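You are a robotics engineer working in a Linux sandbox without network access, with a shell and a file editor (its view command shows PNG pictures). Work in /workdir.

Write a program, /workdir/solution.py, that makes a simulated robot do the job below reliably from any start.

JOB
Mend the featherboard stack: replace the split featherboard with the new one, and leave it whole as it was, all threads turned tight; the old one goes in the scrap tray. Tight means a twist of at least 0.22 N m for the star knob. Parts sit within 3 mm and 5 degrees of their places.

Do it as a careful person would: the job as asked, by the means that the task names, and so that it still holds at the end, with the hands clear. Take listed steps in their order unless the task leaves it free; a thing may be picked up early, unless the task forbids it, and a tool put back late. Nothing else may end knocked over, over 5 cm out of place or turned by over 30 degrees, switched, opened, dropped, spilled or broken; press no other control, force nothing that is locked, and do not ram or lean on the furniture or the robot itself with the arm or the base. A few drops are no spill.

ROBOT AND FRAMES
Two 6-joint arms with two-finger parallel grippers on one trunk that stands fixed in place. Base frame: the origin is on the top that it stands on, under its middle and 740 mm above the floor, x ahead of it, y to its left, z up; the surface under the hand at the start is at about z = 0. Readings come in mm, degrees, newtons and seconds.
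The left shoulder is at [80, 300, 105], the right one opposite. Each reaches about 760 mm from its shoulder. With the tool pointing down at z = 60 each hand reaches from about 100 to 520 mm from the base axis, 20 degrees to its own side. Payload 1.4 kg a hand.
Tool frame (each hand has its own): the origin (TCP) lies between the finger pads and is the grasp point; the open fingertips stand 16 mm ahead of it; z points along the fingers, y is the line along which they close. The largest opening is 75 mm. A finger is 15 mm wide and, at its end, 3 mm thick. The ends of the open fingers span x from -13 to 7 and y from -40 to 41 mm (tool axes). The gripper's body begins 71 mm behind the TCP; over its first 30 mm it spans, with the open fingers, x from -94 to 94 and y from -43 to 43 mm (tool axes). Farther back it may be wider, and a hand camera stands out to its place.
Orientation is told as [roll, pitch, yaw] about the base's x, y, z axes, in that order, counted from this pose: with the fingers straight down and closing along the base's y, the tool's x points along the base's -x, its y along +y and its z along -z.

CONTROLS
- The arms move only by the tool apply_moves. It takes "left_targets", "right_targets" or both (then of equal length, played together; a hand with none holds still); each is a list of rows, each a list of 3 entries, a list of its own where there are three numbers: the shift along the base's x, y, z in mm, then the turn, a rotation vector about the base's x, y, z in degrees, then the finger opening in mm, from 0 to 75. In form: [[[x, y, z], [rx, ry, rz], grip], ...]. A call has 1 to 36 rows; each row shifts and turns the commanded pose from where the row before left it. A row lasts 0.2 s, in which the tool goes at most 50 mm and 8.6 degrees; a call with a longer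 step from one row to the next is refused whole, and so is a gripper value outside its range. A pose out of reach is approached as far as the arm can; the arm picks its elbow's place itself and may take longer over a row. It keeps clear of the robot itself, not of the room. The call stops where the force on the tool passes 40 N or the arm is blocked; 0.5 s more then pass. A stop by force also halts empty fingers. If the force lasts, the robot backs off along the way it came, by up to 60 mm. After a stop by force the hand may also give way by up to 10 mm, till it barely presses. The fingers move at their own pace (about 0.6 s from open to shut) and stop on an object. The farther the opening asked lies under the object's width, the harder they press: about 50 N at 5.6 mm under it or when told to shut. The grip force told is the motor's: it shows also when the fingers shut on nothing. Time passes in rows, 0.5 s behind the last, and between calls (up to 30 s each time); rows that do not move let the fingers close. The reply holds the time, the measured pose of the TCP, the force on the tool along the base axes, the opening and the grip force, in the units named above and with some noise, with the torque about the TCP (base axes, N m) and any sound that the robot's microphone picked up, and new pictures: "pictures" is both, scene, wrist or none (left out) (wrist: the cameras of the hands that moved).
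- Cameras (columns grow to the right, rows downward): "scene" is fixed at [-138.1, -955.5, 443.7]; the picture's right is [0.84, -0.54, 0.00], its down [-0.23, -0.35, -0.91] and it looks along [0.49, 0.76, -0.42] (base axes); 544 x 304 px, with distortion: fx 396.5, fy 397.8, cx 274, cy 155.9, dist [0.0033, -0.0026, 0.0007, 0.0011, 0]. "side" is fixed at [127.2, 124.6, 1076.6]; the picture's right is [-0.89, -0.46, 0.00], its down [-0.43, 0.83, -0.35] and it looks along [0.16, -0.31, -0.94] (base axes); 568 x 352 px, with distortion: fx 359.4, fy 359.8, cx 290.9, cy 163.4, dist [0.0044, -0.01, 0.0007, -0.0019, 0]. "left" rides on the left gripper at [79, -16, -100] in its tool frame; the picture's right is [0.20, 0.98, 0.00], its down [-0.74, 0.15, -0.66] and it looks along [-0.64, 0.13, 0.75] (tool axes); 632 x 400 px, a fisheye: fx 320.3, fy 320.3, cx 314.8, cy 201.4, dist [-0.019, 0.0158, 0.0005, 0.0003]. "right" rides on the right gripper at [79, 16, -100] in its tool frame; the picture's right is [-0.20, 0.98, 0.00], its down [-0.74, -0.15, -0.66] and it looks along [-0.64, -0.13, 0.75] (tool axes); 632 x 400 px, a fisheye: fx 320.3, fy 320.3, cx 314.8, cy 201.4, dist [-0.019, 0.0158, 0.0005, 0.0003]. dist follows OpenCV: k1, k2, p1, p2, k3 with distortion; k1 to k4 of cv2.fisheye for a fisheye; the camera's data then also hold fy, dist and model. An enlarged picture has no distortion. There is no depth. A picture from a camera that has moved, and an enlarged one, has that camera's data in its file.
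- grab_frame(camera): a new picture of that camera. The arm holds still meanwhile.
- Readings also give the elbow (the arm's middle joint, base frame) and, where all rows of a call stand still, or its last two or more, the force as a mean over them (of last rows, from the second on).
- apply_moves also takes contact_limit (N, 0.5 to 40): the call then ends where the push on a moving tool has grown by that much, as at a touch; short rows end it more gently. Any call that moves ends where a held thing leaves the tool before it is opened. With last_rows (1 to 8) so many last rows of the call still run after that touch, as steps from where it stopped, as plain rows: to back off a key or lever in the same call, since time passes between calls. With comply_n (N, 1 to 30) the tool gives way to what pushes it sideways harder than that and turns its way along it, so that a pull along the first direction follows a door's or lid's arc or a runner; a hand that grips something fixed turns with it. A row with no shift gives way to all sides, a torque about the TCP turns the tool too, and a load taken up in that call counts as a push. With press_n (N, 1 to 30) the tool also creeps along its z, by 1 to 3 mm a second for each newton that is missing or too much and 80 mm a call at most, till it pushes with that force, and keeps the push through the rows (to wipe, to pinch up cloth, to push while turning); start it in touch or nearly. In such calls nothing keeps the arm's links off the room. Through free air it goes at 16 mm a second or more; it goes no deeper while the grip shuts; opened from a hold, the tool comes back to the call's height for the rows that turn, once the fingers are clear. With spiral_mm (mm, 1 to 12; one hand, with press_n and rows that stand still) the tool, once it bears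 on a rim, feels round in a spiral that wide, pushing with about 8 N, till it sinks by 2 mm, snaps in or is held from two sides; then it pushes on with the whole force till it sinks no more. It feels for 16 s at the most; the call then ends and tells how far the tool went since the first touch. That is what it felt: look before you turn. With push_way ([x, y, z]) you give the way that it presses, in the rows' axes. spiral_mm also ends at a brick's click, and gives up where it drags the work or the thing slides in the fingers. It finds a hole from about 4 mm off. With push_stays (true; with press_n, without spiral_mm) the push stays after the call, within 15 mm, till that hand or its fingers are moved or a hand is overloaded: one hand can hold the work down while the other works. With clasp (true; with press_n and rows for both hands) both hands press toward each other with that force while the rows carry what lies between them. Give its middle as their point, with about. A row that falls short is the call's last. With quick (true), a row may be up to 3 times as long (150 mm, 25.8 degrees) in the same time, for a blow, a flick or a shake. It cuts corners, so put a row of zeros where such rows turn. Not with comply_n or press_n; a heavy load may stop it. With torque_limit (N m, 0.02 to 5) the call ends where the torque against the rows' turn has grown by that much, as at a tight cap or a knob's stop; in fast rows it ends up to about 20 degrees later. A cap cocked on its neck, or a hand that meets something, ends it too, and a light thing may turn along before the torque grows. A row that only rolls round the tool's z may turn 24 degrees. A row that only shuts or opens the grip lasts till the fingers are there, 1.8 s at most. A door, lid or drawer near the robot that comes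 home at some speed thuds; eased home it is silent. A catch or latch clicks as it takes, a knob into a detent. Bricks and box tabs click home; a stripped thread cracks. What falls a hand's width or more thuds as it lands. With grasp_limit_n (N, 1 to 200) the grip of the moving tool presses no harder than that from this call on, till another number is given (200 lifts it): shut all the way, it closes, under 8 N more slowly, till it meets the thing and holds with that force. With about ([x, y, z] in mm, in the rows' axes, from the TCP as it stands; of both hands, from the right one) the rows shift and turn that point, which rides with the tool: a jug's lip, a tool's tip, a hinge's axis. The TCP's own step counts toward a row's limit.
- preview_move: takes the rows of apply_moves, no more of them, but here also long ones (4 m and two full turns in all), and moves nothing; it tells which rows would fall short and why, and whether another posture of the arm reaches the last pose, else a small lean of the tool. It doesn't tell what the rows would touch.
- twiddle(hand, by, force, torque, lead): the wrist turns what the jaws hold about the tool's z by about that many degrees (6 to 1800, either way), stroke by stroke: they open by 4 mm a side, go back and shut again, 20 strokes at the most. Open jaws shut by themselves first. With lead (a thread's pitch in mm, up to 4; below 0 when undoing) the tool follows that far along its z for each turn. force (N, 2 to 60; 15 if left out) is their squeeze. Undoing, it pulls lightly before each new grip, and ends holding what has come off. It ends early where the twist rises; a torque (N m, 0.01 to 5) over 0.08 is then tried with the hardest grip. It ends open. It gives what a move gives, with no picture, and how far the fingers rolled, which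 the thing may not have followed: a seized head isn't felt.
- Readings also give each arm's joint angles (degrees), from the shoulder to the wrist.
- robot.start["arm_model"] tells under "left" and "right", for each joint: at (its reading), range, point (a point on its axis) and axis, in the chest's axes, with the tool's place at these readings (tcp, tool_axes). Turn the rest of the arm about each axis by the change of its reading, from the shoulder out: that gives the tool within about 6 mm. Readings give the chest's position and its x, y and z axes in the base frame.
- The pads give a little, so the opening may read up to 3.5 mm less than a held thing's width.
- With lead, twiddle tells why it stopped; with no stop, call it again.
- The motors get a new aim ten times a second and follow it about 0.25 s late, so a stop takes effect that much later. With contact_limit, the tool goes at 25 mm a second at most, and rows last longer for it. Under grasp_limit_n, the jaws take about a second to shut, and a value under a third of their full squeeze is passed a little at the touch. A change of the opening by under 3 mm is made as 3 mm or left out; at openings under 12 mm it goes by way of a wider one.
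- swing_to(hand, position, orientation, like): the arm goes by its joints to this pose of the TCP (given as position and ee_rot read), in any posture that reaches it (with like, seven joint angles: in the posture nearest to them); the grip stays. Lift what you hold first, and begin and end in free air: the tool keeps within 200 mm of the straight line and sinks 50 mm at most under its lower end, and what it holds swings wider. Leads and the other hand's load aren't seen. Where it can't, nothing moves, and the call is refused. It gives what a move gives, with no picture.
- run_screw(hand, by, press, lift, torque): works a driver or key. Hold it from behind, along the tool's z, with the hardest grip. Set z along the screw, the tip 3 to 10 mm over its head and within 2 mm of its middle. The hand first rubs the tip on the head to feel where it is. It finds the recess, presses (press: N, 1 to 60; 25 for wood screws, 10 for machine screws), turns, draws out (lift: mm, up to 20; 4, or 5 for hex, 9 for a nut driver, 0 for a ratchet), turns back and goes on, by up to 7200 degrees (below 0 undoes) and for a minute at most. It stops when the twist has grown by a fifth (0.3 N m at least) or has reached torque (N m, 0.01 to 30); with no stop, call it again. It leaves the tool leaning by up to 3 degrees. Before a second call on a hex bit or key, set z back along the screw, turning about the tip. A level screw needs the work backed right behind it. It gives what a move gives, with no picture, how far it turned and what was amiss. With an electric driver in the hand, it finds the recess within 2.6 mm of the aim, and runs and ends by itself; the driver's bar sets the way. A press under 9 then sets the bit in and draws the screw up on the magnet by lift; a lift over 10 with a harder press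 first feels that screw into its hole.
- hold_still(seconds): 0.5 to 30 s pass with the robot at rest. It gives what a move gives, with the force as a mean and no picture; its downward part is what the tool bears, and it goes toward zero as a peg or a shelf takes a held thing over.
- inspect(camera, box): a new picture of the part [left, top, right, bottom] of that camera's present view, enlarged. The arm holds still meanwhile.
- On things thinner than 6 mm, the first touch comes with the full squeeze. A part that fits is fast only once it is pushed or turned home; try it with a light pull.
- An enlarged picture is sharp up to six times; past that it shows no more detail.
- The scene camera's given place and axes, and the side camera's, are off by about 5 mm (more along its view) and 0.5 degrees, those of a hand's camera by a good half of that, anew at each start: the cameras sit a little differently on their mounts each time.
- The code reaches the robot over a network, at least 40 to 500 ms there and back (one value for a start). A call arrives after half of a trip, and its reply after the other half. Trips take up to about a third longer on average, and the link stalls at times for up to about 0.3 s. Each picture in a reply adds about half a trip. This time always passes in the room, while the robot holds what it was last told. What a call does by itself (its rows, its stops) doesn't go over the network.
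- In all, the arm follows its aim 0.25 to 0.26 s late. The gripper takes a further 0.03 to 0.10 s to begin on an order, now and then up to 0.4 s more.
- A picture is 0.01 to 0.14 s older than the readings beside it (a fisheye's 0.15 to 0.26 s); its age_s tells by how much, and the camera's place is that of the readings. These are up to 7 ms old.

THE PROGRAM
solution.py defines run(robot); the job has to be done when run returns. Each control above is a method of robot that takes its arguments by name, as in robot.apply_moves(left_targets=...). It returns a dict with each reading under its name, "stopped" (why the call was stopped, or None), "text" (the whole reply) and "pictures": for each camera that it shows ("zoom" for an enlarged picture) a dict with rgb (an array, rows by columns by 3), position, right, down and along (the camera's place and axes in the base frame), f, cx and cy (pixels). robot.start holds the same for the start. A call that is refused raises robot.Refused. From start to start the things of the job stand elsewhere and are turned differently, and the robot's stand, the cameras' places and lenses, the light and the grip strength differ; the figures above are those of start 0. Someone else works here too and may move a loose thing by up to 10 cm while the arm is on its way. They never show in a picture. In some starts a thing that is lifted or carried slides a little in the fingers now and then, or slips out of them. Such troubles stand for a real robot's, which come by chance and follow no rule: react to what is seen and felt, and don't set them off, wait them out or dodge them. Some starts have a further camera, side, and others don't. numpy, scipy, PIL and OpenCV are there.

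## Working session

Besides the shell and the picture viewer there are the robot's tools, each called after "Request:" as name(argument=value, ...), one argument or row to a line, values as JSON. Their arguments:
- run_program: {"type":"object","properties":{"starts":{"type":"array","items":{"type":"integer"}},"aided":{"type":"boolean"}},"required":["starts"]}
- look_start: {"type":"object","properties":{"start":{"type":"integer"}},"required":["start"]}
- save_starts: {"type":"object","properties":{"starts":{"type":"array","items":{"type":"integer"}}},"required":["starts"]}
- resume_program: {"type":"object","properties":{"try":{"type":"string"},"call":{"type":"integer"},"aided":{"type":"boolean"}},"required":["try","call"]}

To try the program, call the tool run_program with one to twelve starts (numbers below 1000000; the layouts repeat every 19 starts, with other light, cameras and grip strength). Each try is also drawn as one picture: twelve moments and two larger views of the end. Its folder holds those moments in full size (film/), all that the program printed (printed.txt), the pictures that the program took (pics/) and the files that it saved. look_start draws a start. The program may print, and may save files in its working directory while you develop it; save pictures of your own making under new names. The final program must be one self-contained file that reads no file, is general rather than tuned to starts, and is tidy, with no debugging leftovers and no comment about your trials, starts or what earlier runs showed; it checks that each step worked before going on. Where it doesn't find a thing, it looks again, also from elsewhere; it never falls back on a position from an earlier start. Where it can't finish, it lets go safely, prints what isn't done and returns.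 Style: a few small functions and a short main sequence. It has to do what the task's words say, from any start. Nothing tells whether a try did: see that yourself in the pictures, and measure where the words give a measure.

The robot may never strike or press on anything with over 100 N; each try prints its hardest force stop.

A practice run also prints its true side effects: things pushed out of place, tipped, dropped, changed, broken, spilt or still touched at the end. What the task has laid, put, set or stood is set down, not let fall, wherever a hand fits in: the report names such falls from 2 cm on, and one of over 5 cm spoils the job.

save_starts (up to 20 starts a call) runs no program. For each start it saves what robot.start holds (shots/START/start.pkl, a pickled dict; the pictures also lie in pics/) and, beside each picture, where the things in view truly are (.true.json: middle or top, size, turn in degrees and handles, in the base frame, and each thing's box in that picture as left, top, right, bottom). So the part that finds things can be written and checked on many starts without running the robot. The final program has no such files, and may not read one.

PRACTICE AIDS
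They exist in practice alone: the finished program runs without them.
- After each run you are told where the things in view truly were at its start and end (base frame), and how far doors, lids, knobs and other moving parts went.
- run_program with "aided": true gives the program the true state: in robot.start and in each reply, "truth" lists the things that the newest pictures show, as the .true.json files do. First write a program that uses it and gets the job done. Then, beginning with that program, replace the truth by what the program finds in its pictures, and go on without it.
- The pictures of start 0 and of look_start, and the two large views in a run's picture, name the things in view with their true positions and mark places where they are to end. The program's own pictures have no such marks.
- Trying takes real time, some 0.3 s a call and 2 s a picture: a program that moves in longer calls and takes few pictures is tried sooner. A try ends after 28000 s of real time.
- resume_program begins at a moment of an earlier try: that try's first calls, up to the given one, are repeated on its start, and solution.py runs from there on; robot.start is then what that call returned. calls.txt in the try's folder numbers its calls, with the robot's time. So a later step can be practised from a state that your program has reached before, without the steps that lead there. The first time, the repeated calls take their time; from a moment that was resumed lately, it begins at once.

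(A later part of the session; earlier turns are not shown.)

```bash
cd /workdir && ls && ls src dev runs | head -100 && wc -l src/*.py && cat mk.sh
```

```text
__pycache__
dev
mk.sh
pics
runs
shots
solution.py
src
src_old1
start0
v
dev:
a_core_v1.py
ba.pkl
ba.py
calls.py
core.py
f1.py
f2.py
f3.py
ff.py
fing0.py
fing1.py
fing2.py
fkchk.py
geo.py
jl.py
kerr.py
kin.py
lg.py
m1.py
m2.py
m3.py
m4.py
mont.py
ov0.py
pp.py
reach.py
rect0.py
t1.py

runs:
002_start0
003_start0
003_start6
003_start8
004_start0
005_start0
006_start0
007_start0
008_start0
009_start0
009_start6
009_start9
010_start0
011_start0
012_start0
013_start0
014_start0
015_start100
015_start101
015_start102
015_start103
015_start104
015_start105
015_start106
015_start95
015_start96
015_start97
015_start98
015_start99
016_start107
016_start108
016_start109
016_start110
016_start111
016_start112
016_start113
016_start6
017_start1
017_start15

src:
a_core.py
b_find.py
c_job.py
x0.py
x1.py
x10.py
x2.py
x3.py
x4.py
x5.py
x6.py
x7.py
x8.py
x9.py
z_dbg.py
  572 src/a_core.py
  280 src/b_find.py
  285 src/c_job.py
   26 src/x0.py
   45 src/x1.py
   14 src/x10.py
   28 src/x2.py
   24 src/x3.py
   43 src/x4.py
   16 src/x5.py
   19 src/x6.py
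   45 src/x7.py
   24 src/x8.py
   33 src/x9.py
  107 src/z_dbg.py
 1561 total
#!/bin/bash
cd /workdir/src; cat "$@" > ../solution.py; python3 -m py_compile ../solution.py
```

```bash
cd /workdir && cat src/a_core.py
```

```text
"""Mend the featherboard stack: swap the split featherboard for the new one.

All planning is in the station's frame: the origin is on the table midway between the two studs,
x points to the fence, y along it, z up.  The arms' readings are off by degrees, so each hand
camera matches the edges of a model of the station and its parts, and a Kalman filter turns
these matches into joint offsets.
"""
import cv2
import numpy as np
from scipy.linalg import block_diag
from scipy.ndimage import maximum_filter1d
from scipy.spatial import ConvexHull
from scipy.spatial.transform import Rotation


class Trouble(Exception):
    """A step that could not be finished."""


# ---------------------------------------------------------------- poses (mm, degrees)

DOWN = np.diag([-1.0, 1.0, -1.0])
inv = np.linalg.inv
norm = np.linalg.norm


def unit(v):
    return v / (norm(v, axis=-1, keepdims=True) + 1e-12)


def turn(vector):
    return cv2.Rodrigues(np.radians(np.asarray(vector, float)))[0]


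def pose(position=(0, 0, 0), yaw=0.0, axes=None):
    T = np.eye(4)
    T[:3, :3] = turn([0, 0, yaw]) if axes is None else axes
    T[:3, 3] = position
    return T


def hand_pose(position, yaw=0.0, pitch=0.0, roll=0.0):
    return pose(position, axes=turn([0, 0, yaw]) @ turn([0, pitch, 0]) @ turn([roll, 0, 0]) @ DOWN)


def hand_angles(T):
    """Yaw, pitch and roll of a hand."""
    return Rotation.from_matrix(T[:3, :3] @ DOWN).as_euler('xyz', degrees=True)[::-1]


def carry(T, points):
    return np.asarray(points, float) @ T[:3, :3].T + T[:3, 3]


def nudge(step, about=(0, 0, 0)):
    """The motion that shifts by step[:3] and turns by step[3:] about a point."""
    R = turn(step[3:])
    return pose(about - R @ about + step[:3], axes=R)


def gap(A, B):
    """Shift and turn that lead from pose B to pose A."""
    return np.r_[A[:3, 3] - B[:3, 3], Rotation.from_matrix(A[:3, :3] @ B[:3, :3].T).as_rotvec(degrees=True)]


def raised(T, by):
    return pose((0, 0, by)) @ T


def at_height(T, z):
    return raised(T, z - T[2, 3])


def flat(T, z=0.0):
    return pose((*T[:2, 3], z), yaw_of(T))


def apart(A, B):
    return norm((A - B)[:2, 3])


def yaw_of(T):
    return np.degrees(np.arctan2(T[1, 0], T[0, 0]))


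def tilt_of(T):
    return np.degrees(np.arccos(np.clip(T[2, 2], -1, 1)))


def wrap(angle, period=360):
    return (angle + period / 2) % period - period / 2


# ---------------------------------------------------------------- shapes

COLOURS = dict(table=(185, 180, 170), insert=(62, 62, 68), red=(160, 42, 40), black=(28, 28, 30),
               blue=(35, 65, 105), wood=(205, 160, 105), old=(75, 52, 32), metal=(140, 140, 142),
               yellow=(190, 140, 20), fence=(130, 92, 55), finger=(45, 45, 45), hole=(30, 20, 16))
DARK = ('black', 'finger', 'red', 'old', 'blue', 'insert')


class Solid:
    """A convex body: its face planes, and points with directions along its edges."""

    def __init__(self, corners, colour, step=3.0):
        self.corners = corners = np.asarray(corners, float)
        self.colour = colour
        hull = ConvexHull(corners)
        self.planes = np.unique(hull.equations.round(5) + 0.0, axis=0)
        points, ways = [], []
        for i, face in enumerate(hull.simplices):
            for k, j in enumerate(hull.neighbors[i]):
                a, b = corners[np.delete(face, k)]
                if j > i and hull.equations[i, :3] @ hull.equations[j, :3] < 0.9999 and norm(b - a) > 0.5:
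                    n = max(1, round(norm(b - a) / step))
                    points += [a + (b - a) * (t + 0.5) / n for t in range(n)]
                    ways += [unit(b - a)] * n
        self.points, self.ways = np.array(points), np.array(ways)


def prism(outline, z0, z1, colour, step=3.0):
    return Solid([(x, y, z) for x, y in outline for z in (z0, z1)], colour, step)


def block(x0, x1, y0, y1, z0, z1, colour, step=3.0):
    return prism([(x0, y0), (x1, y0), (x1, y1), (x0, y1)], z0, z1, colour, step)


def disc(x, y, radius, z0, z1, colour, sides=16):
    a = np.arange(sides) * 2 * np.pi / sides
    radius /= np.cos(np.pi / sides)
    return prism(np.c_[x + radius * np.cos(a), y + radius * np.sin(a)], z0, z1, colour)


STUDS = (-40, 40)
STUD_TOP = 75.0
HOLE = 4.75
FENCE = 95.6


def holes(top):
    return [disc(0, y, HOLE, top - 1, top + 0.05, 'hole') for y in STUDS]


def board_shape(colour):
    comb = [(12, -65), (38, -46.8), (38, 65.3), (12, 46)]
    return [block(-20, 12, -65, 65, 0, 14, colour), prism(comb, 0, 14, colour)] + holes(14)


def knob_shape():
    quarter = [(19.9, 2.3), (18.4, 4.4), (13, 7.5)]
    lobes = [(sx * k * x, sy * k * y, z) for x, y in quarter for sx in (-1, 1) for sy in (-1, 1)
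             for k, z in ((0.8, 13.1), (1, 14.6), (1, 25), (0.92, 27))]
    return [Solid(carry(pose(yaw=a), lobes), 'black') for a in (30, 90, 150)] + [disc(0, 0, 9.2, 0, 16, 'black', 12)]


def station_shape():
    fence = [block(FENCE, 115, 26.3 * s, 330 * s, 0, 61, 'fence', 6) for s in (-1, 1)]
    studs = [disc(0, y, 3.85, 5, STUD_TOP - 0.5, 'metal', 12) for y in STUDS]
    return [block(28.9, 95.7, -110.1, 110.1, -1, 0.1, 'insert'), disc(71, 0, 21, -1, 0.2, 'red', 32),
            disc(71, 0, 10.9, -1, 0.3, 'black', 20), block(-20.2, 20, -87.5, 87.5, 0, 6, 'metal')] + fence + studs


def tray_shape():
    def ring(inset, z):
        x, y = 61.5 - inset, 100.5 - inset
        half = [(x, 11 - y), (x, y - 11), (x - 11, y), (11 - x, y)]
        return [(s * a, s * b, z) for s in (1, -1) for a, b in half]

    rings = np.array([ring(0, 31.5), ring(3, 31.5), ring(5, 0), ring(8, 0)])
    walls = [Solid(np.r_[rings[:, k], rings[:, k - 1]], 'yellow', 5) for k in range(8)]
    return walls + [Solid(ring(6, 0) + ring(6, 3), 'yellow', 500)]


def finger_shape(opening, margin=0.0):
    """Both fingers in the tool's frame, from their cross-sections: z, far x, inner y, outer y."""
    cuts = [(16 + margin, -5, -0.35, 2.65), (-9.8, -27.2, 0.25, 7.1), (-52.9, -67.2, 3.4, 25.2)]
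    if margin:
        cuts.append((-66, -67.2, 3.4, 25.2))
    rings = [[(x, y + opening / 2, z) for x in (far - margin, 6.7 + margin) for y in (inner - margin, outer + margin)]
             for z, far, inner, outer in cuts]
    return [Solid(np.array(a + b) * (1, side, 1), 'finger', 1.5) for side in (-1, 1) for a, b in zip(rings, rings[1:])]


def hand_shape(opening):
    return finger_shape(opening, 1.5) + [block(-80, 12, -95, 95, -100, -59, 'finger', 100)]


FIXED = np.zeros(6)
SEATED = np.array([0.7, 0.7, 0, 0, 0, 0.7])
THREADED = np.array([0.2, 0.2, 2, 0, 0, 12])
LYING = np.array([4, 4, 0, 0, 0, 4])
HELD = np.array([0.7, 1, 0, 0, 0, 0.5])
SLID = np.array([4, 4, 4, 5, 5, 5])


class Thing:
    """A shape at a pose: in the station's frame, or in the tool's while an arm holds it.

    slack tells how far it may be from that pose, as shifts and turns in its own axes."""

    def __init__(self, name, solids, T=None, slack=FIXED, holder=None, period=360):
        self.name, self.solids, self.T, self.slack, self.holder = name, solids, T, slack, holder
        self.colour, self.period = solids[0].colour, period
        self.corners = np.vstack([s.corners for s in solids])
        self.low, self.high = self.corners.min(0), self.corners.max(0)
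        self.middle = (self.low + self.high) / 2
        self.match, self.edges = 0.0, 0

    def place(self):
        return self.holder.pose() @ self.T if self.holder else self.T

    def lay(self, T, slack):
        self.T, self.slack, self.holder = T, slack, None

    def seen(self, least=0.58):
        return self.edges >= 15 and self.match > least


# ---------------------------------------------------------------- matching shapes to pictures

class View:
    """A picture with its lens."""

    def __init__(self, picture):
        self.image = picture['rgb'].astype(np.float32)
        self.f, self.centre = picture['f'], np.array([picture['cx'], picture['cy']])
        self.fisheye = picture['dist'] if picture.get('model') == 'fisheye' else None

    def project(self, P):
        if self.fisheye is None:
            return P[:, :2] / np.maximum(P[:, 2:], 1e-3) * self.f + self.centre
        r = np.hypot(P[:, 0], P[:, 1]) + 1e-9
        angle = np.arctan2(r, P[:, 2])
        bent = angle * np.polyval([*self.fisheye[::-1], 1], angle ** 2)
        return P[:, :2] * (bent / r)[:, None] * self.f + self.centre

    def shows(self, P):
        size = np.array(self.image.shape[1::-1])
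        pixel = self.project(P)
        return (P[:, 2] > 15) & (pixel > 4).all(1) & (pixel < size - 5).all(1) & (norm(pixel - size / 2, axis=1) < 0.56 * size[0])

    def sample(self, pixels):
        pixels = pixels.astype(np.float32)
        return cv2.remap(self.image, pixels[..., 0], pixels[..., 1], cv2.INTER_LINEAR, borderMode=cv2.BORDER_REPLICATE)


def cast(scene, rays):
    """For rays from the camera: the distance to the first solid hit, its index (or -1) and the face's normal."""
    depth, hit, normal = np.full(len(rays), np.inf), np.full(len(rays), -1), np.zeros((len(rays), 3))
    for i, (solid, T) in enumerate(scene):
        normals = solid.planes[:, :3] @ T[:3, :3].T
        slope = rays @ normals.T + 1e-12
        reach = (normals @ T[:3, 3] - solid.planes[:, 3]) / slope
        entries = np.where(slope < 0, reach, -np.inf)
        entry = entries.max(1)
        first = (entry < np.where(slope > 0, reach, np.inf).min(1)) & (entry > 0) & (entry < depth)
        depth[first], hit[first], normal[first] = entry[first], i, normals[entries[first].argmax(1)]
    return depth, hit, normal


class Edges:
    """The edge points of things that a camera should see, with the contrast expected across each."""

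    def __init__(self, view, camera, things, screens=()):
        bodies = [(thing, inv(camera) @ thing.place()) for thing in [*things, *screens]]
        scene = [(solid, T) for thing, T in bodies for solid in thing.solids]
        owners = np.array([k for k, thing in enumerate(things) for _ in thing.solids])
        drawn = scene[:len(owners)]
        P = np.vstack([carry(T, solid.points) for solid, T in drawn])
        way = np.vstack([solid.ways @ T[:3, :3].T for solid, T in drawn])
        own = np.concatenate([np.full(len(solid.points), i) for i, (solid, _) in enumerate(drawn)])
        keep = view.shows(P) & (np.abs((unit(P) * way).sum(1)) < 0.95)
        P, way, own = P[keep], way[keep], own[keep]

        aside = unit(np.cross(P, way))
        rays = np.r_[unit(P) - aside * 1.6 / view.f, unit(P) + aside * 1.6 / view.f]
        depth, hit, normal = (a.reshape(2, len(P), *a.shape[1:]) for a in cast(scene, rays))
        beyond = depth - norm(P, axis=1)
        names = np.array([solid.colour for solid, _ in scene] + ['table'])[hit]
        crease = names[0] == names[1]
        keep = (((hit == own) & (np.abs(beyond) < 4)).any(0) & ~((hit != own) & (beyond < -2.5)).any(0)
                & ~(crease & ((normal[0] * normal[1]).sum(1) > 0.75)))
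        shade = np.where(hit < 0, 1, 0.68 + 0.32 * np.clip(normal @ camera[2, :3], 0, 1))
        colour = np.array([COLOURS[s.colour] for s, _ in scene] + [COLOURS['table']])[hit] * shade[..., None]
        shiny = (names == 'metal').any(0) & ~np.isin(names, DARK).any(0)

        self.view, self.P, self.owner, self.crease = view, P[keep], owners[own[keep]], crease[keep]
        self.contrast = ((colour[1] - colour[0]) / (colour.sum(0) + 30))[keep]
        self.unsigned = (crease | shiny)[keep]
        self.shading = 0.75 * ((self.contrast.std(1) > 0.05) & ~self.unsigned)[:, None]  # hue outweighs shadows
        self.contrast -= self.shading * self.contrast.mean(1, keepdims=True)
        self.pixel = view.project(self.P)
        self.along = unit(view.project(self.P + 0.1 * way[keep]) - self.pixel)
        self.across = self.along[:, ::-1] * (-1, 1)
        self.across *= np.sign(self.shift(aside[keep]))[:, None]

    def shift(self, motion):
        """Pixels across the edge by which each point moves for a small motion of it."""
        return ((self.view.project(self.P + 0.05 * motion) - self.pixel) * self.across).sum(1) * 20

    def slopes(self, frame, about):
        """Pixels per mm of shift and per degree of turn, along the axes of a frame (camera's coordinates)."""
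        axes = frame[:3, :3].T
        arm = self.P - about
        return np.array([self.shift(a) for a in axes] + [self.shift(np.radians(np.cross(a, arm))) for a in axes]).T

    def profiles(self, reach):
        """How well the picture shows the expected edge at each offset, and the bare size of the step there."""
        pixels = self.pixel[:, None] + np.arange(-reach - 2, reach + 3)[:, None] * self.across[:, None]
        line = sum(self.view.sample(pixels + k * self.along[:, None]) for k in range(-2, 3)) / 5
        before, after = (line[:, :-4] + line[:, 1:-3]) / 2, (line[:, 3:-1] + line[:, 4:]) / 2
        contrast = (after - before) / (after + before + 30)
        contrast -= self.shading[:, None] * contrast.mean(2, keepdims=True)
        agree = np.clip(((unit(contrast) * unit(self.contrast)[:, None]).sum(2) - 0.2) / 0.6, 0, 1)
        size = norm(contrast, axis=2) * np.where(self.unsigned[:, None], 1, agree)
        usual = np.where(self.unsigned, 0.08, 0.04 + 0.25 * norm(self.contrast, axis=1))[:, None]
        return size ** 2 / (size ** 2 + usual ** 2), norm(after - before, axis=2)

    def offsets(self, reach):
        """The offset of the likeliest edge in the picture from each point, and its quality."""
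        quality, step = self.profiles(reach + 1)
        offset = np.arange(-reach, reach + 1)
        quality = quality[:, 1:-1] * (step[:, 1:-1] >= step[:, :-2]) * (step[:, 1:-1] > step[:, 2:])
        i, j = np.arange(len(step)), (quality * np.exp(-(offset / reach) ** 2)).argmax(1)
        a, b, c = step[i, j], step[i, j + 1], step[i, j + 2]
        return offset[j] + np.clip(0.5 * (a - c) / (a - 2 * b + c - 1e-6), -0.5, 0.5), quality[i, j]


RANDOM = np.random.default_rng(0)


def swarm(quality, start, slopes):
    """The step, in standard deviations, that lays the most points on edges; start and slopes are in pixels."""
    reach = quality.shape[1] // 2
    quality = quality - quality.mean(1, keepdims=True)
    rows, best = np.arange(len(quality)), np.zeros((1, slopes.shape[1]))
    for blur, spread in ((7, 1.2), (5, 0.4), (3, 0.15), (1, 0.06)):
        wide = maximum_filter1d(quality, blur, axis=1)
        wide[:, [0, -1]] = 0
        steps = best[RANDOM.integers(len(best), size=1500)] + RANDOM.normal(size=(1500, best.shape[1])) * spread
        steps = np.r_[best, steps]
        columns = np.clip(np.rint(start + steps @ slopes.T).astype(int) + reach, 0, 2 * reach)
        best = steps[np.argsort((steps ** 2).sum(1) - wide[rows, columns].sum(1))[:25]]
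    return best[0]


def fit(arm, view, things, screens):
    """Correct the arm's offsets and the poses of the things so that their edges lie on the picture's."""
    spread = block_diag(np.linalg.cholesky(arm.doubt), *[np.diag(t.slack) for t in things])
    first = len(arm.error)
    columns = [slice(first + 6 * k, first + 6 * k + 6) for k in range(len(things))]
    total = np.zeros(len(spread))

    def linearise():
        camera = arm.camera()
        edges = Edges(view, camera, things, screens)
        slopes = np.zeros((len(edges.P), len(total)))
        standing = np.array([t.holder is None for t in things])[edges.owner]
        slopes[standing, :first] = -(edges.slopes(inv(camera), np.zeros(3)) @ arm.motions(camera[:3, 3]))[standing]
        for k, thing in enumerate(things):
            mine = edges.owner == k
            if thing.slack.any() and mine.any():
                frame = inv(camera) @ thing.place()
                slopes[mine, columns[k]] = edges.slopes(frame, carry(frame, thing.middle))[mine]
        return edges, slopes @ spread

    def advance(step):
        total[:] += step
        step = spread @ step
        arm.error += step[:first]
        for thing, part in zip(things, columns):
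            thing.T = thing.T @ nudge(step[part], thing.middle)

    edges, slopes = linearise()
    if len(edges.P) < 10:
        for thing in things:
            thing.match, thing.edges = 0.0, 0
        return
    quality = edges.profiles(45)[0] * np.where(edges.crease, 0.3, 1)[:, None]
    firm = np.array([t.holder is None and t.slack.max() <= 1 for t in things])[edges.owner]
    step = np.zeros(len(total))
    for mine, part in [(firm, slice(0, first))] + [(edges.owner == k, part) for k, part in enumerate(columns)]:
        if mine.sum() > 15 and slopes[mine, part].any():
            step[part] = swarm(quality[mine], slopes[mine] @ step, slopes[mine, part])
    advance(step)

    for reach in (7, 4, 3):
        edges, slopes = linearise()
        if len(edges.P) == 0:
            break
        offset, quality = edges.offsets(reach)
        step = np.zeros(len(total))
        for _ in range(6):
            miss = offset - slopes @ step
            weight = 0.4 * quality * np.where(edges.crease, 0.3, 1) / (1 + (4 * miss / reach) ** 2) ** 2
            information = slopes.T @ (slopes * weight[:, None]) + np.eye(len(total))
            step = np.linalg.solve(information, slopes.T @ (weight * offset) - total)
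        advance(step)
        arm.doubt = (spread @ inv(information) @ spread.T)[:first, :first]
        good = (quality > 0.35) & (np.abs(miss) < 1.6)
        for k, thing in enumerate(things):
            mine = (edges.owner == k) & ~edges.crease
            thing.edges, thing.match = mine.sum(), good[mine].sum() / max(mine.sum(), 1)


# ---------------------------------------------------------------- the arms

JOINTS = [0, 1, 3, 4, 5, 6]
CLOSE_UP = [160, 0, 470, 310]
OPEN = 75.0


class Arm:
    """One arm with its hand camera, moved in the station's frame with its learnt errors taken out."""

    def __init__(self, robot, side):
        self.robot, self.side, self.grip = robot, side, OPEN
        model = robot.start['arm_model'][side]
        self.chest = pose(robot.start['chest position'], axes=np.array(robot.start['chest axes']).T)
        self.axes, self.pivots = unit(np.array(model['axis'])[JOINTS]), np.array(model['point'])[JOINTS]
        self.zero, self.limits = np.array(model['at'])[JOINTS], np.array(model['range'])[JOINTS]
        self.tool = pose(model['tcp'], axes=Rotation.from_matrix(np.array(model['tool_axes']).T).as_matrix())
        self.base = np.eye(4)
        self.error = np.zeros(9)  # six joint offsets, then a shift of the whole arm
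        self.doubt = np.diag([4, 0.7, 0.7, 3, 3, 3, 25, 25, 2]) ** 2.0
        self.take(robot.start)
        self.aim = self.last_look = self.joints  # aim: where the joints would come to rest in free air
        lens = robot.start['pictures'][side]
        axes = Rotation.from_matrix(np.array([lens['right'], lens['down'], lens['along']]).T).as_matrix()
        self.mount = inv(self.pose()) @ pose(lens['position'], axes=axes)

    def take(self, reply):
        roll, pitch, yaw = reply[self.side + '_ee_rot']
        read = hand_pose(reply[self.side + '_position'], yaw, pitch, roll)
        joints = np.array(reply[self.side + '_joint angles'])[JOINTS]
        self.joints = self.solve(self.pose(joints) @ inv(self.as_read(joints)) @ read, joints)
        self.width, self.twist = reply[self.side + '_width'], reply[self.side + '_torque'][2]
        self.force = norm(reply[self.side + '_contact_force'])
        self.reply = reply

    def chain(self, joints, T):
        """The tool's pose for these joint angles with the chest at T, and the joints' axes and pivots."""
        axes, pivots = [], []
        for axis, pivot, angle in zip(self.axes, self.pivots, joints - self.zero):
            axes.append(T[:3, :3] @ axis)
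            pivots.append(carry(T, pivot))
            T = T @ nudge(np.r_[0, 0, 0, axis * angle], pivot)
        return T @ self.tool, np.array(axes), np.array(pivots)

    def true_chain(self, joints):
        return self.chain(joints + self.error[:6], pose(self.error[6:]) @ self.base @ self.chest)

    def as_read(self, joints):
        return self.chain(joints, self.chest)[0]

    def pose(self, joints=None):
        return self.true_chain(self.joints if joints is None else joints)[0]

    def camera(self):
        return self.pose() @ self.mount

    def foot(self):
        return self.true_chain(self.joints)[2][0, :2]

    def bearing(self, target):
        out = target[:2, 3] - self.foot()
        return np.degrees(np.arctan2(out[1], out[0]))

    def motions(self, point, joints=None):
        """How a point on the hand shifts and turns with each of the arm's errors."""
        _, axes, pivots = self.true_chain(self.joints if joints is None else joints)
        return np.c_[np.c_[np.radians(np.cross(axes, point - pivots)), axes].T, np.eye(6, 3)]

    def solve(self, target, joints):
        """The joint readings, near the given ones, at which the tool is truly at the target."""
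        for _ in range(30):
            now = self.pose(joints)
            miss = gap(target, now)
            if np.abs(miss).max() < 0.02:
                break
            step = np.linalg.lstsq(self.motions(now[:3, 3], joints)[:, :6], miss, rcond=1e-4)[0]
            joints = joints + step * min(1, 25 / np.abs(step).max())
        return joints

    def room(self, target):
        """Degrees that the tightest joint has to spare at the target; below zero it is out of reach."""
        bearing, sign = self.bearing(target), self.axes[0, 2]
        guess = np.array([sign * (bearing - yaw_of(self.base)), 15, 95, 70, 90, sign * wrap(bearing - hand_angles(target)[0])])
        joints = self.solve(target, guess)
        if np.abs(gap(target, self.pose(joints))).max() > 0.1:
            return -90.0
        return min((joints - self.limits[:, 0]).min(), (self.limits[:, 1] - joints).min())

    def spelt(self, T):
        """Position and angles of a hand pose, with the yaw on the side to which the wrist can turn."""
        yaw, pitch, roll = hand_angles(T)
        return np.r_[T[:3, 3], self.bearing(T) + wrap(yaw - self.bearing(T)), pitch, roll]

    def rows(self, targets, speed=25, spin=8):
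        """Rows that lead the aim straight through the targets at so many mm and degrees a row."""
        a, rows, longest = self.spelt(self.pose(self.aim)), [], 8.5 if spin <= 8 else 25
        for b in map(self.spelt, targets):
            count = int(max(norm((b - a)[:3]) / speed, np.abs((b - a)[3:]).sum() / spin)) + 1
            for c in np.linspace(a, b, count + 1)[1:]:
                before, self.aim = self.aim, self.solve(hand_pose(c[:3], *c[3:]), self.aim)
                step = gap(self.as_read(self.aim), self.as_read(before))
                parts = int(max(norm(step[:3]) / 49, norm(step[3:]) / longest)) + 1
                rows += [[list(step[:3] / parts), list(step[3:] / parts), self.grip]] * parts
            a = b
        return rows

    def rest(self, grip=None):
        """A row that stands still, till the fingers are at a new opening if one is given."""
        self.grip = self.grip if grip is None else float(min(grip, OPEN))
        return [[[0, 0, 0], [0, 0, 0], self.grip]]

    def play(self, rows, **options):
        """Run rows; tell whether they ran to their end."""
        for k in range(0, len(rows), 36):
            self.take(self.robot.apply_moves(**{self.side + '_targets': rows[k:k + 36]}, **options))
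            if self.reply['stopped']:
                self.aim = self.joints
                return False
        return True

    def learn_aim(self):
        """In free air, draw the aim toward the readings: only half way where friction may explain the gap."""
        lag = gap(self.pose(), self.pose(self.aim))
        self.aim = self.aim + (self.joints - self.aim) * (1 if max(norm(lag[:3]) / 3.5, norm(lag[3:]) / 2) > 1 else 0.5)

    def push(self, *targets, speed=6):
        """Move where something may be in the way; the soft arm then stays behind its aim."""
        if not self.play(self.rows(targets, speed) + self.rest()):
            raise Trouble(f'the {self.side} arm stopped short: {self.reply["stopped"]}')

    def go(self, *targets, speed=25):
        """Move through free air."""
        self.push(*targets, speed=speed)
        if self.force > 8 and norm(gap(self.pose(), targets[-1])[:3]) > 3:
            raise Trouble(f'something is in the way of the {self.side} arm')
        self.learn_aim()

    def settle(self, target, within=0.7, tries=6):
        """Go to the target and work off what friction and sag leave over."""
        for _ in range(tries):
            miss = gap(target, self.pose())
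            if norm(miss[:3]) < within and norm(miss[3:]) < within:
                break
            self.go(target, speed=12)

    def picture(self, box=CLOSE_UP):
        """An enlarged part of the hand camera's view, or without a box all of it."""
        drift = np.minimum(0.06 + 0.02 * np.abs(self.joints - self.last_look), 0.3)
        self.doubt = self.doubt + np.diag(np.r_[drift, 0.2, 0.2, 0.2] ** 2)
        self.last_look = self.joints
        if box is None:
            return View(self.robot.grab_frame(camera=self.side)['pictures'][self.side])
        return View(self.robot.inspect(camera=self.side, box=box)['pictures']['zoom'])

    def hand(self):
        return Thing('hand', hand_shape(self.width), np.eye(4), holder=self)

    def find_mount(self):
        """Learn where the camera sits on the hand from the outline of the fingers."""
        view = self.picture([180, 90, 450, 360])
        rail = Thing('rail', [block(-80, 30, -95, 95, -100, -50, 'finger', 100)], np.eye(4), holder=self)
        for slack in (3, 3, 1):
            fingers = Thing('fingers', finger_shape(self.width), np.eye(4), np.repeat([slack, 0.1], 3), self)
            fit(self, view, [fingers], [rail])
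            self.mount = inv(fingers.T) @ self.mount
        return fingers.seen()
```

```bash
cd /workdir && cat src/b_find.py
```

```text
# ---------------------------------------------------------------- the things of the job

TIP = 16.0


class Part(Thing):
    """A thing that is handled: its seat on the stack, and how the jaws take it across its x axis."""

    def __init__(self, name, solids, seat, width, tips, centre=0.0, period=360, slack=SEATED):
        super().__init__(name, solids, pose(seat), slack, period=period)
        self.seat, self.width = pose(seat), width
        yaws = range(0, 360, 30) if period < 180 else (-90, 90)
        self.grasps = [hand_pose((centre, 0, tips + TIP), yaw) for yaw in yaws]


class Bench:
    """Both arms and all that is known to stand on the table."""

    def __init__(self, robot):
        self.worker, self.helper = Arm(robot, 'right'), Arm(robot, 'left')
        self.station = Thing('station', station_shape(), np.eye(4))
        self.tray = Thing('scrap tray', tray_shape(), period=180)
        self.split = Part('split featherboard', board_shape('old'), (0, 0, 6), 58, 3.5, 9)
        self.new = Part('new featherboard', board_shape('wood'), (0, 0, 6), 58, 3.5, 9)
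        self.spacer = Part('spacer', [block(-18, 18, -58, 58, 0, 18, 'blue')] + holes(18), (0, 0, 20), 36, 5, period=180)
        self.red = Part('red featherboard', board_shape('red'), (0, 0, 38), 58, 2, 9)
        self.bar = Part('clamp bar', [block(-12, 12, -56, 56, 0, 8, 'metal')] + holes(8), (0, 0, 52), 24, 1.5, period=180)
        self.knobs = [Part('star knob', knob_shape(), (0, y, 60), 38, 9, period=60, slack=THREADED) for y in STUDS]
        self.new.T = None
        self.things = [self.station, self.tray, self.split, self.new, self.spacer, self.red, self.bar, *self.knobs]

    def standing(self, but=None):
        return [thing for thing in self.things if thing.T is not None and thing.holder is None and thing is not but]

    def held(self, arm):
        return [thing for thing in self.things if thing.holder is arm]

    def screens(self, arm, thing):
        """All that may hide the thing from the arm's camera."""
        return [other for other in self.standing() + self.held(arm) if other is not thing] + [arm.hand()]

    def look(self, arm, box=CLOSE_UP):
        """Take a picture and correct the arm and the things that it shows."""
        view = arm.picture(box)
        things = self.standing() + self.held(arm)
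        before = [thing.T for thing in things]
        fit(arm, view, things, [arm.hand()])
        for thing, T in zip(things, before):
            if not thing.seen():
                thing.T = T
        return view


# ---------------------------------------------------------------- ways and places

def footprint(corners, T, margin=0.0):
    """The outline on the table of a box round the corners, widened by a margin along its own axes."""
    low, high = corners.min(0) - margin, corners.max(0) + margin
    box = [(x, y, z) for x in (low[0], high[0]) for y in (low[1], high[1]) for z in (low[2], high[2])]
    return cv2.convexHull(carry(T, box)[:, :2].astype(np.float32))


def overlap(a, b):
    return cv2.intersectConvexConvex(a, b)[0] > 0


def obstacles(bench):
    """Outline and height of all that stands on the table."""
    return [(footprint(solid.corners, thing.T), carry(thing.T, solid.corners)[:, 2].max())
            for thing in bench.standing() for solid in thing.solids]


def clearance(bench, part, H):
    """About the least distance between a hand at H, open round the part, and the other things."""
    def distance(a, b, T):
        return (carry(T, a.points) @ b.planes[:, :3].T + b.planes[:, 3]).max(1).min()

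    hand = hand_shape(part.width + 16)
    others = [(solid, inv(H) @ thing.T) for thing in bench.standing(part) for solid in thing.solids if solid.corners[:, 2].max() > 1]
    return min(min(distance(solid, piece, T), distance(piece, solid, inv(T))) for solid, T in others for piece in hand)


def travel(bench, arm, target):
    """Bring the hand to the target, on a way as low as the things in between allow."""
    load = np.vstack([carry(thing.T, thing.corners) for thing in bench.held(arm)] + [[(-30, -45, TIP), (10, 45, 0)]])
    a, b = arm.spelt(arm.pose(arm.aim)), arm.spelt(target)
    count = int(max(norm((b - a)[:2]) / 24, abs(b[3] - a[3]) / 7.5)) + 1
    way = [hand_pose(c[:3], *c[3:]) for c in np.linspace(a, b, count + 1)]
    hills = obstacles(bench)
    tops = [max([top for outline, top in hills if overlap(outline, footprint(load, T, 20))] + [32]) for T in way]
    heights = maximum_filter1d(tops, 3) + 12 + [-(load @ T[2, :3]).min() for T in way]
    arm.go(*[at_height(T, z) for T, z in zip(way, np.maximum(heights, min(a[2], b[2])))], target)


def reach(arm, T):
    """The arm's room for a hand at T and above it."""
    return min(arm.room(T), arm.room(raised(T, 45)))


def free_place(bench, arm, part):
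    """The nearest spot to the stack at which the arm can lay the held part for the working arm to take it up."""
    taken = [outline for outline, _ in obstacles(bench)] + [footprint(bench.bar.corners, np.eye(4), 45)]
    spots = [pose((x, y, 0), yaw) for x in range(-200, 41, 10) for y in range(-400, 401, 10) for yaw in (0, 90, 180, 270)]
    for T in sorted(spots, key=lambda T: norm(T[:2, 3]) + abs(wrap(yaw_of(T) - yaw_of(part.place()))) / 3):
        H, outline = T @ inv(part.T), footprint(part.corners, T, np.array([30, 22, 0]))
        if (carry(inv(arm.base), T[:3, 3])[0] > 185 and norm(T[:2, 3] - arm.foot()) < 420
                and not any(overlap(outline, other) for other in taken) and reach(arm, H) > 6
                and max(reach(bench.worker, T @ G) for G in part.grasps) > 6 and clearance(bench, part, H) > 8):
            return T
    raise Trouble(f'no room on the table for the {part.name}')


def vantage(arm, bearing, radius, height=135):
    """A hand pose from which to look down; the bearing counts from straight ahead toward the other arm."""
    yaw = yaw_of(arm.base) + (bearing if arm.side == 'right' else -bearing)
    return hand_pose(carry(pose((*arm.foot(), height), yaw), (radius, 0, 0)), yaw)


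def vantages(arm):
    return [vantage(arm, bearing, radius) for bearing in (10, -15, 35, -40, 55) for radius in (270, 170, 350)]


# ---------------------------------------------------------------- finding things

CELL = 3.0


def visible(view, camera, points, screens):
    P = carry(inv(camera), points)
    free = view.shows(P)
    scene = [(solid, inv(camera) @ thing.place()) for thing in screens for solid in thing.solids]
    free[free] = cast(scene, unit(P[free]))[0] > norm(P[free], axis=1) - 1
    return free


def tint(colours):
    """Colours on a scale on which light and shade count for little."""
    logs = np.log(np.asarray(colours, np.float32) + 15)
    return logs - 0.7 * logs.mean(-1, keepdims=True)


def stencil(thing, yaw):
    """The thing's outline on a plan, as a filter that compares its inside with a rim round it."""
    half = int(norm(np.maximum(-thing.low, thing.high)[:2]) / CELL) + 5
    inside = np.zeros((2 * half + 1, 2 * half + 1), np.float32)
    for solid in thing.solids:
        corners = np.rint(16 * (carry(pose(yaw=yaw), solid.corners)[:, :2] / CELL + half)).astype(np.int32)
        cv2.fillConvexPoly(inside, cv2.convexHull(corners), int(solid.colour == thing.colour), shift=4)
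    rim = cv2.dilate(inside, cv2.getStructuringElement(cv2.MORPH_ELLIPSE, (9, 9))) - inside
    return inside / inside.sum() - rim / rim.sum()


def guesses(view, camera, thing, screens, base=0.0):
    """Poses, the likeliest first, at which the thing's colour fills its outline if it lies at the height base."""
    x, y = np.meshgrid(*[middle + np.arange(-330, 330, CELL) for middle in camera[:2, 3]])
    plan = np.c_[x.ravel(), y.ravel(), np.full(x.size, base + 0.7 * thing.high[2])]
    free = visible(view, camera, plan, screens).reshape(x.shape)
    colours = tint(view.sample(view.project(carry(inv(camera), plan)).reshape(*x.shape, 2)))
    colours -= np.median(colours[free & (np.hypot(x - x.mean(), y - y.mean()) < 220)], axis=0)
    wanted = tint(COLOURS[thing.colour]) - tint(COLOURS['table'])
    share = colours @ wanted / (wanted @ wanted)
    likeness = np.clip(1.5 * (share - norm(colours - share[..., None] * wanted, axis=2) / norm(wanted)), 0, 1) * free

    found, best = [], []
    for yaw in range(0, thing.period, 5):
        score = cv2.filter2D(likeness.astype(np.float32), -1, stencil(thing, yaw), borderType=cv2.BORDER_CONSTANT)
        for _ in range(3):
            k = score.argmax()
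            found.append((score.flat[k], pose((x.flat[k], y.flat[k], base), yaw)))
            score[np.hypot(x - x.flat[k], y - y.flat[k]) < 60] = 0
    for score, T in sorted(found, key=lambda guess: -guess[0]):
        if score > 0.15 and all(apart(T, B) > 25 or abs(wrap(yaw_of(T) - yaw_of(B), thing.period)) > 22 for B in best):
            best.append(T)
    return best[:8]


def identify(bench, arm, view, thing, poses):
    """Fit the thing to the picture from each of these poses; keep the best fit if it is a sure one."""
    screens, error, doubt = bench.screens(arm, thing), arm.error, arm.doubt
    best = 0.6, 0, thing.T, error, doubt
    for thing.T in poses:
        arm.error = error.copy()
        for _ in range(2):
            arm.doubt = doubt
            fit(arm, view, [thing], screens)
        whole = thing.holder or visible(view, arm.camera(), carry(thing.T, thing.corners), screens).mean() > 0.7
        if whole and thing.seen(best[0]):
            best = thing.match, thing.edges, thing.T, arm.error, arm.doubt
    thing.match, thing.edges, thing.T, arm.error, arm.doubt = best
    return thing.seen()


def search(bench, arm, thing, near):
    """Look for a thing from one place after another, beginning near a pose and following what looks like it."""
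    places, hint = vantages(arm), near
    while places:
        travel(bench, arm, places.pop(np.argmin([apart(place, hint) + apart(place, near) / 3 for place in places])))
        view = bench.look(arm, None)
        poses = [T for T in guesses(view, arm.camera(), thing, bench.screens(arm, thing)) if T[0, 3] < FENCE]
        if identify(bench, arm, view, thing, poses):
            return True
        hint = poses[0] if poses else near
    return False


def find(bench, thing, near):
    """Find a thing that lies loose, with the other arm if the working arm does not see it."""
    thing.lay(None, LYING)
    if search(bench, bench.worker, thing, near):
        return
    call_helper(bench)
    found = search(bench, bench.helper, thing, near)
    retire(bench, bench.helper)
    if not found:
        raise Trouble(f'the {thing.name} is nowhere to be seen')


def retire(bench, arm):
    travel(bench, arm, vantage(arm, -5, 200))


def wake(arm):
    """Raise the hand and learn how its camera sits, with the bare table behind the fingers."""
    arm.go(at_height(arm.pose(), 132))
    for bearing in (0, 30, -30):
        arm.go(vantage(arm, bearing, 130, 128))
        if arm.find_mount():
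            return
    raise Trouble(f'the {arm.side} camera does not show the fingers')


def call_helper(bench):
    retire(bench, bench.worker)
    if not bench.helper.base[:3, 3].any():
        bench.helper.base = bench.worker.base
        wake(bench.helper)


def lock_on(bench, arm):
    """Tie the arm to the station's frame, if its camera shows the stack from where it is."""
    view, read, doubt = arm.picture(None), arm.camera(), arm.doubt
    marks = [Thing(t.name, t.solids, t.T) for t in (bench.station, bench.split, bench.spacer, bench.red, bench.bar)]

    def matches():
        arm.error = np.zeros(9)
        for _ in range(3):
            arm.doubt = doubt
            fit(arm, view, marks, [arm.hand(), *bench.knobs])
        return sum(t.match * t.edges for t in marks) > 0.6 * max(sum(t.edges for t in marks), 400)

    top = Thing('top of the stack', bench.red.solids + bench.bar.solids)
    for T in guesses(view, read, top, [arm.hand()], bench.red.seat[2, 3]):
        arm.base = bench.red.seat @ inv(T)
        if matches():
            arm.base = flat(arm.camera() @ inv(read))
            if matches():
                arm.doubt = 4 * arm.doubt
                return True
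    arm.base, arm.error, arm.doubt = np.eye(4), np.zeros(9), doubt
    return False


def survey(bench):
    """Find the stack, learn the arm's errors on it, and find the tray and the new featherboard."""
    arm = bench.worker
    wake(arm)
    for place in vantages(arm):
        arm.go(place)
        if lock_on(bench, arm):
            break
    else:
        raise Trouble('the stack is nowhere to be seen')
    for side in (-1, 1):
        travel(bench, arm, hand_pose((0, 45 * side, 125), 60 * side))
        bench.look(arm, None)
        bench.look(arm)
    find(bench, bench.tray, bench.station.T)
    find(bench, bench.new, vantage(arm, 35, 170))
```

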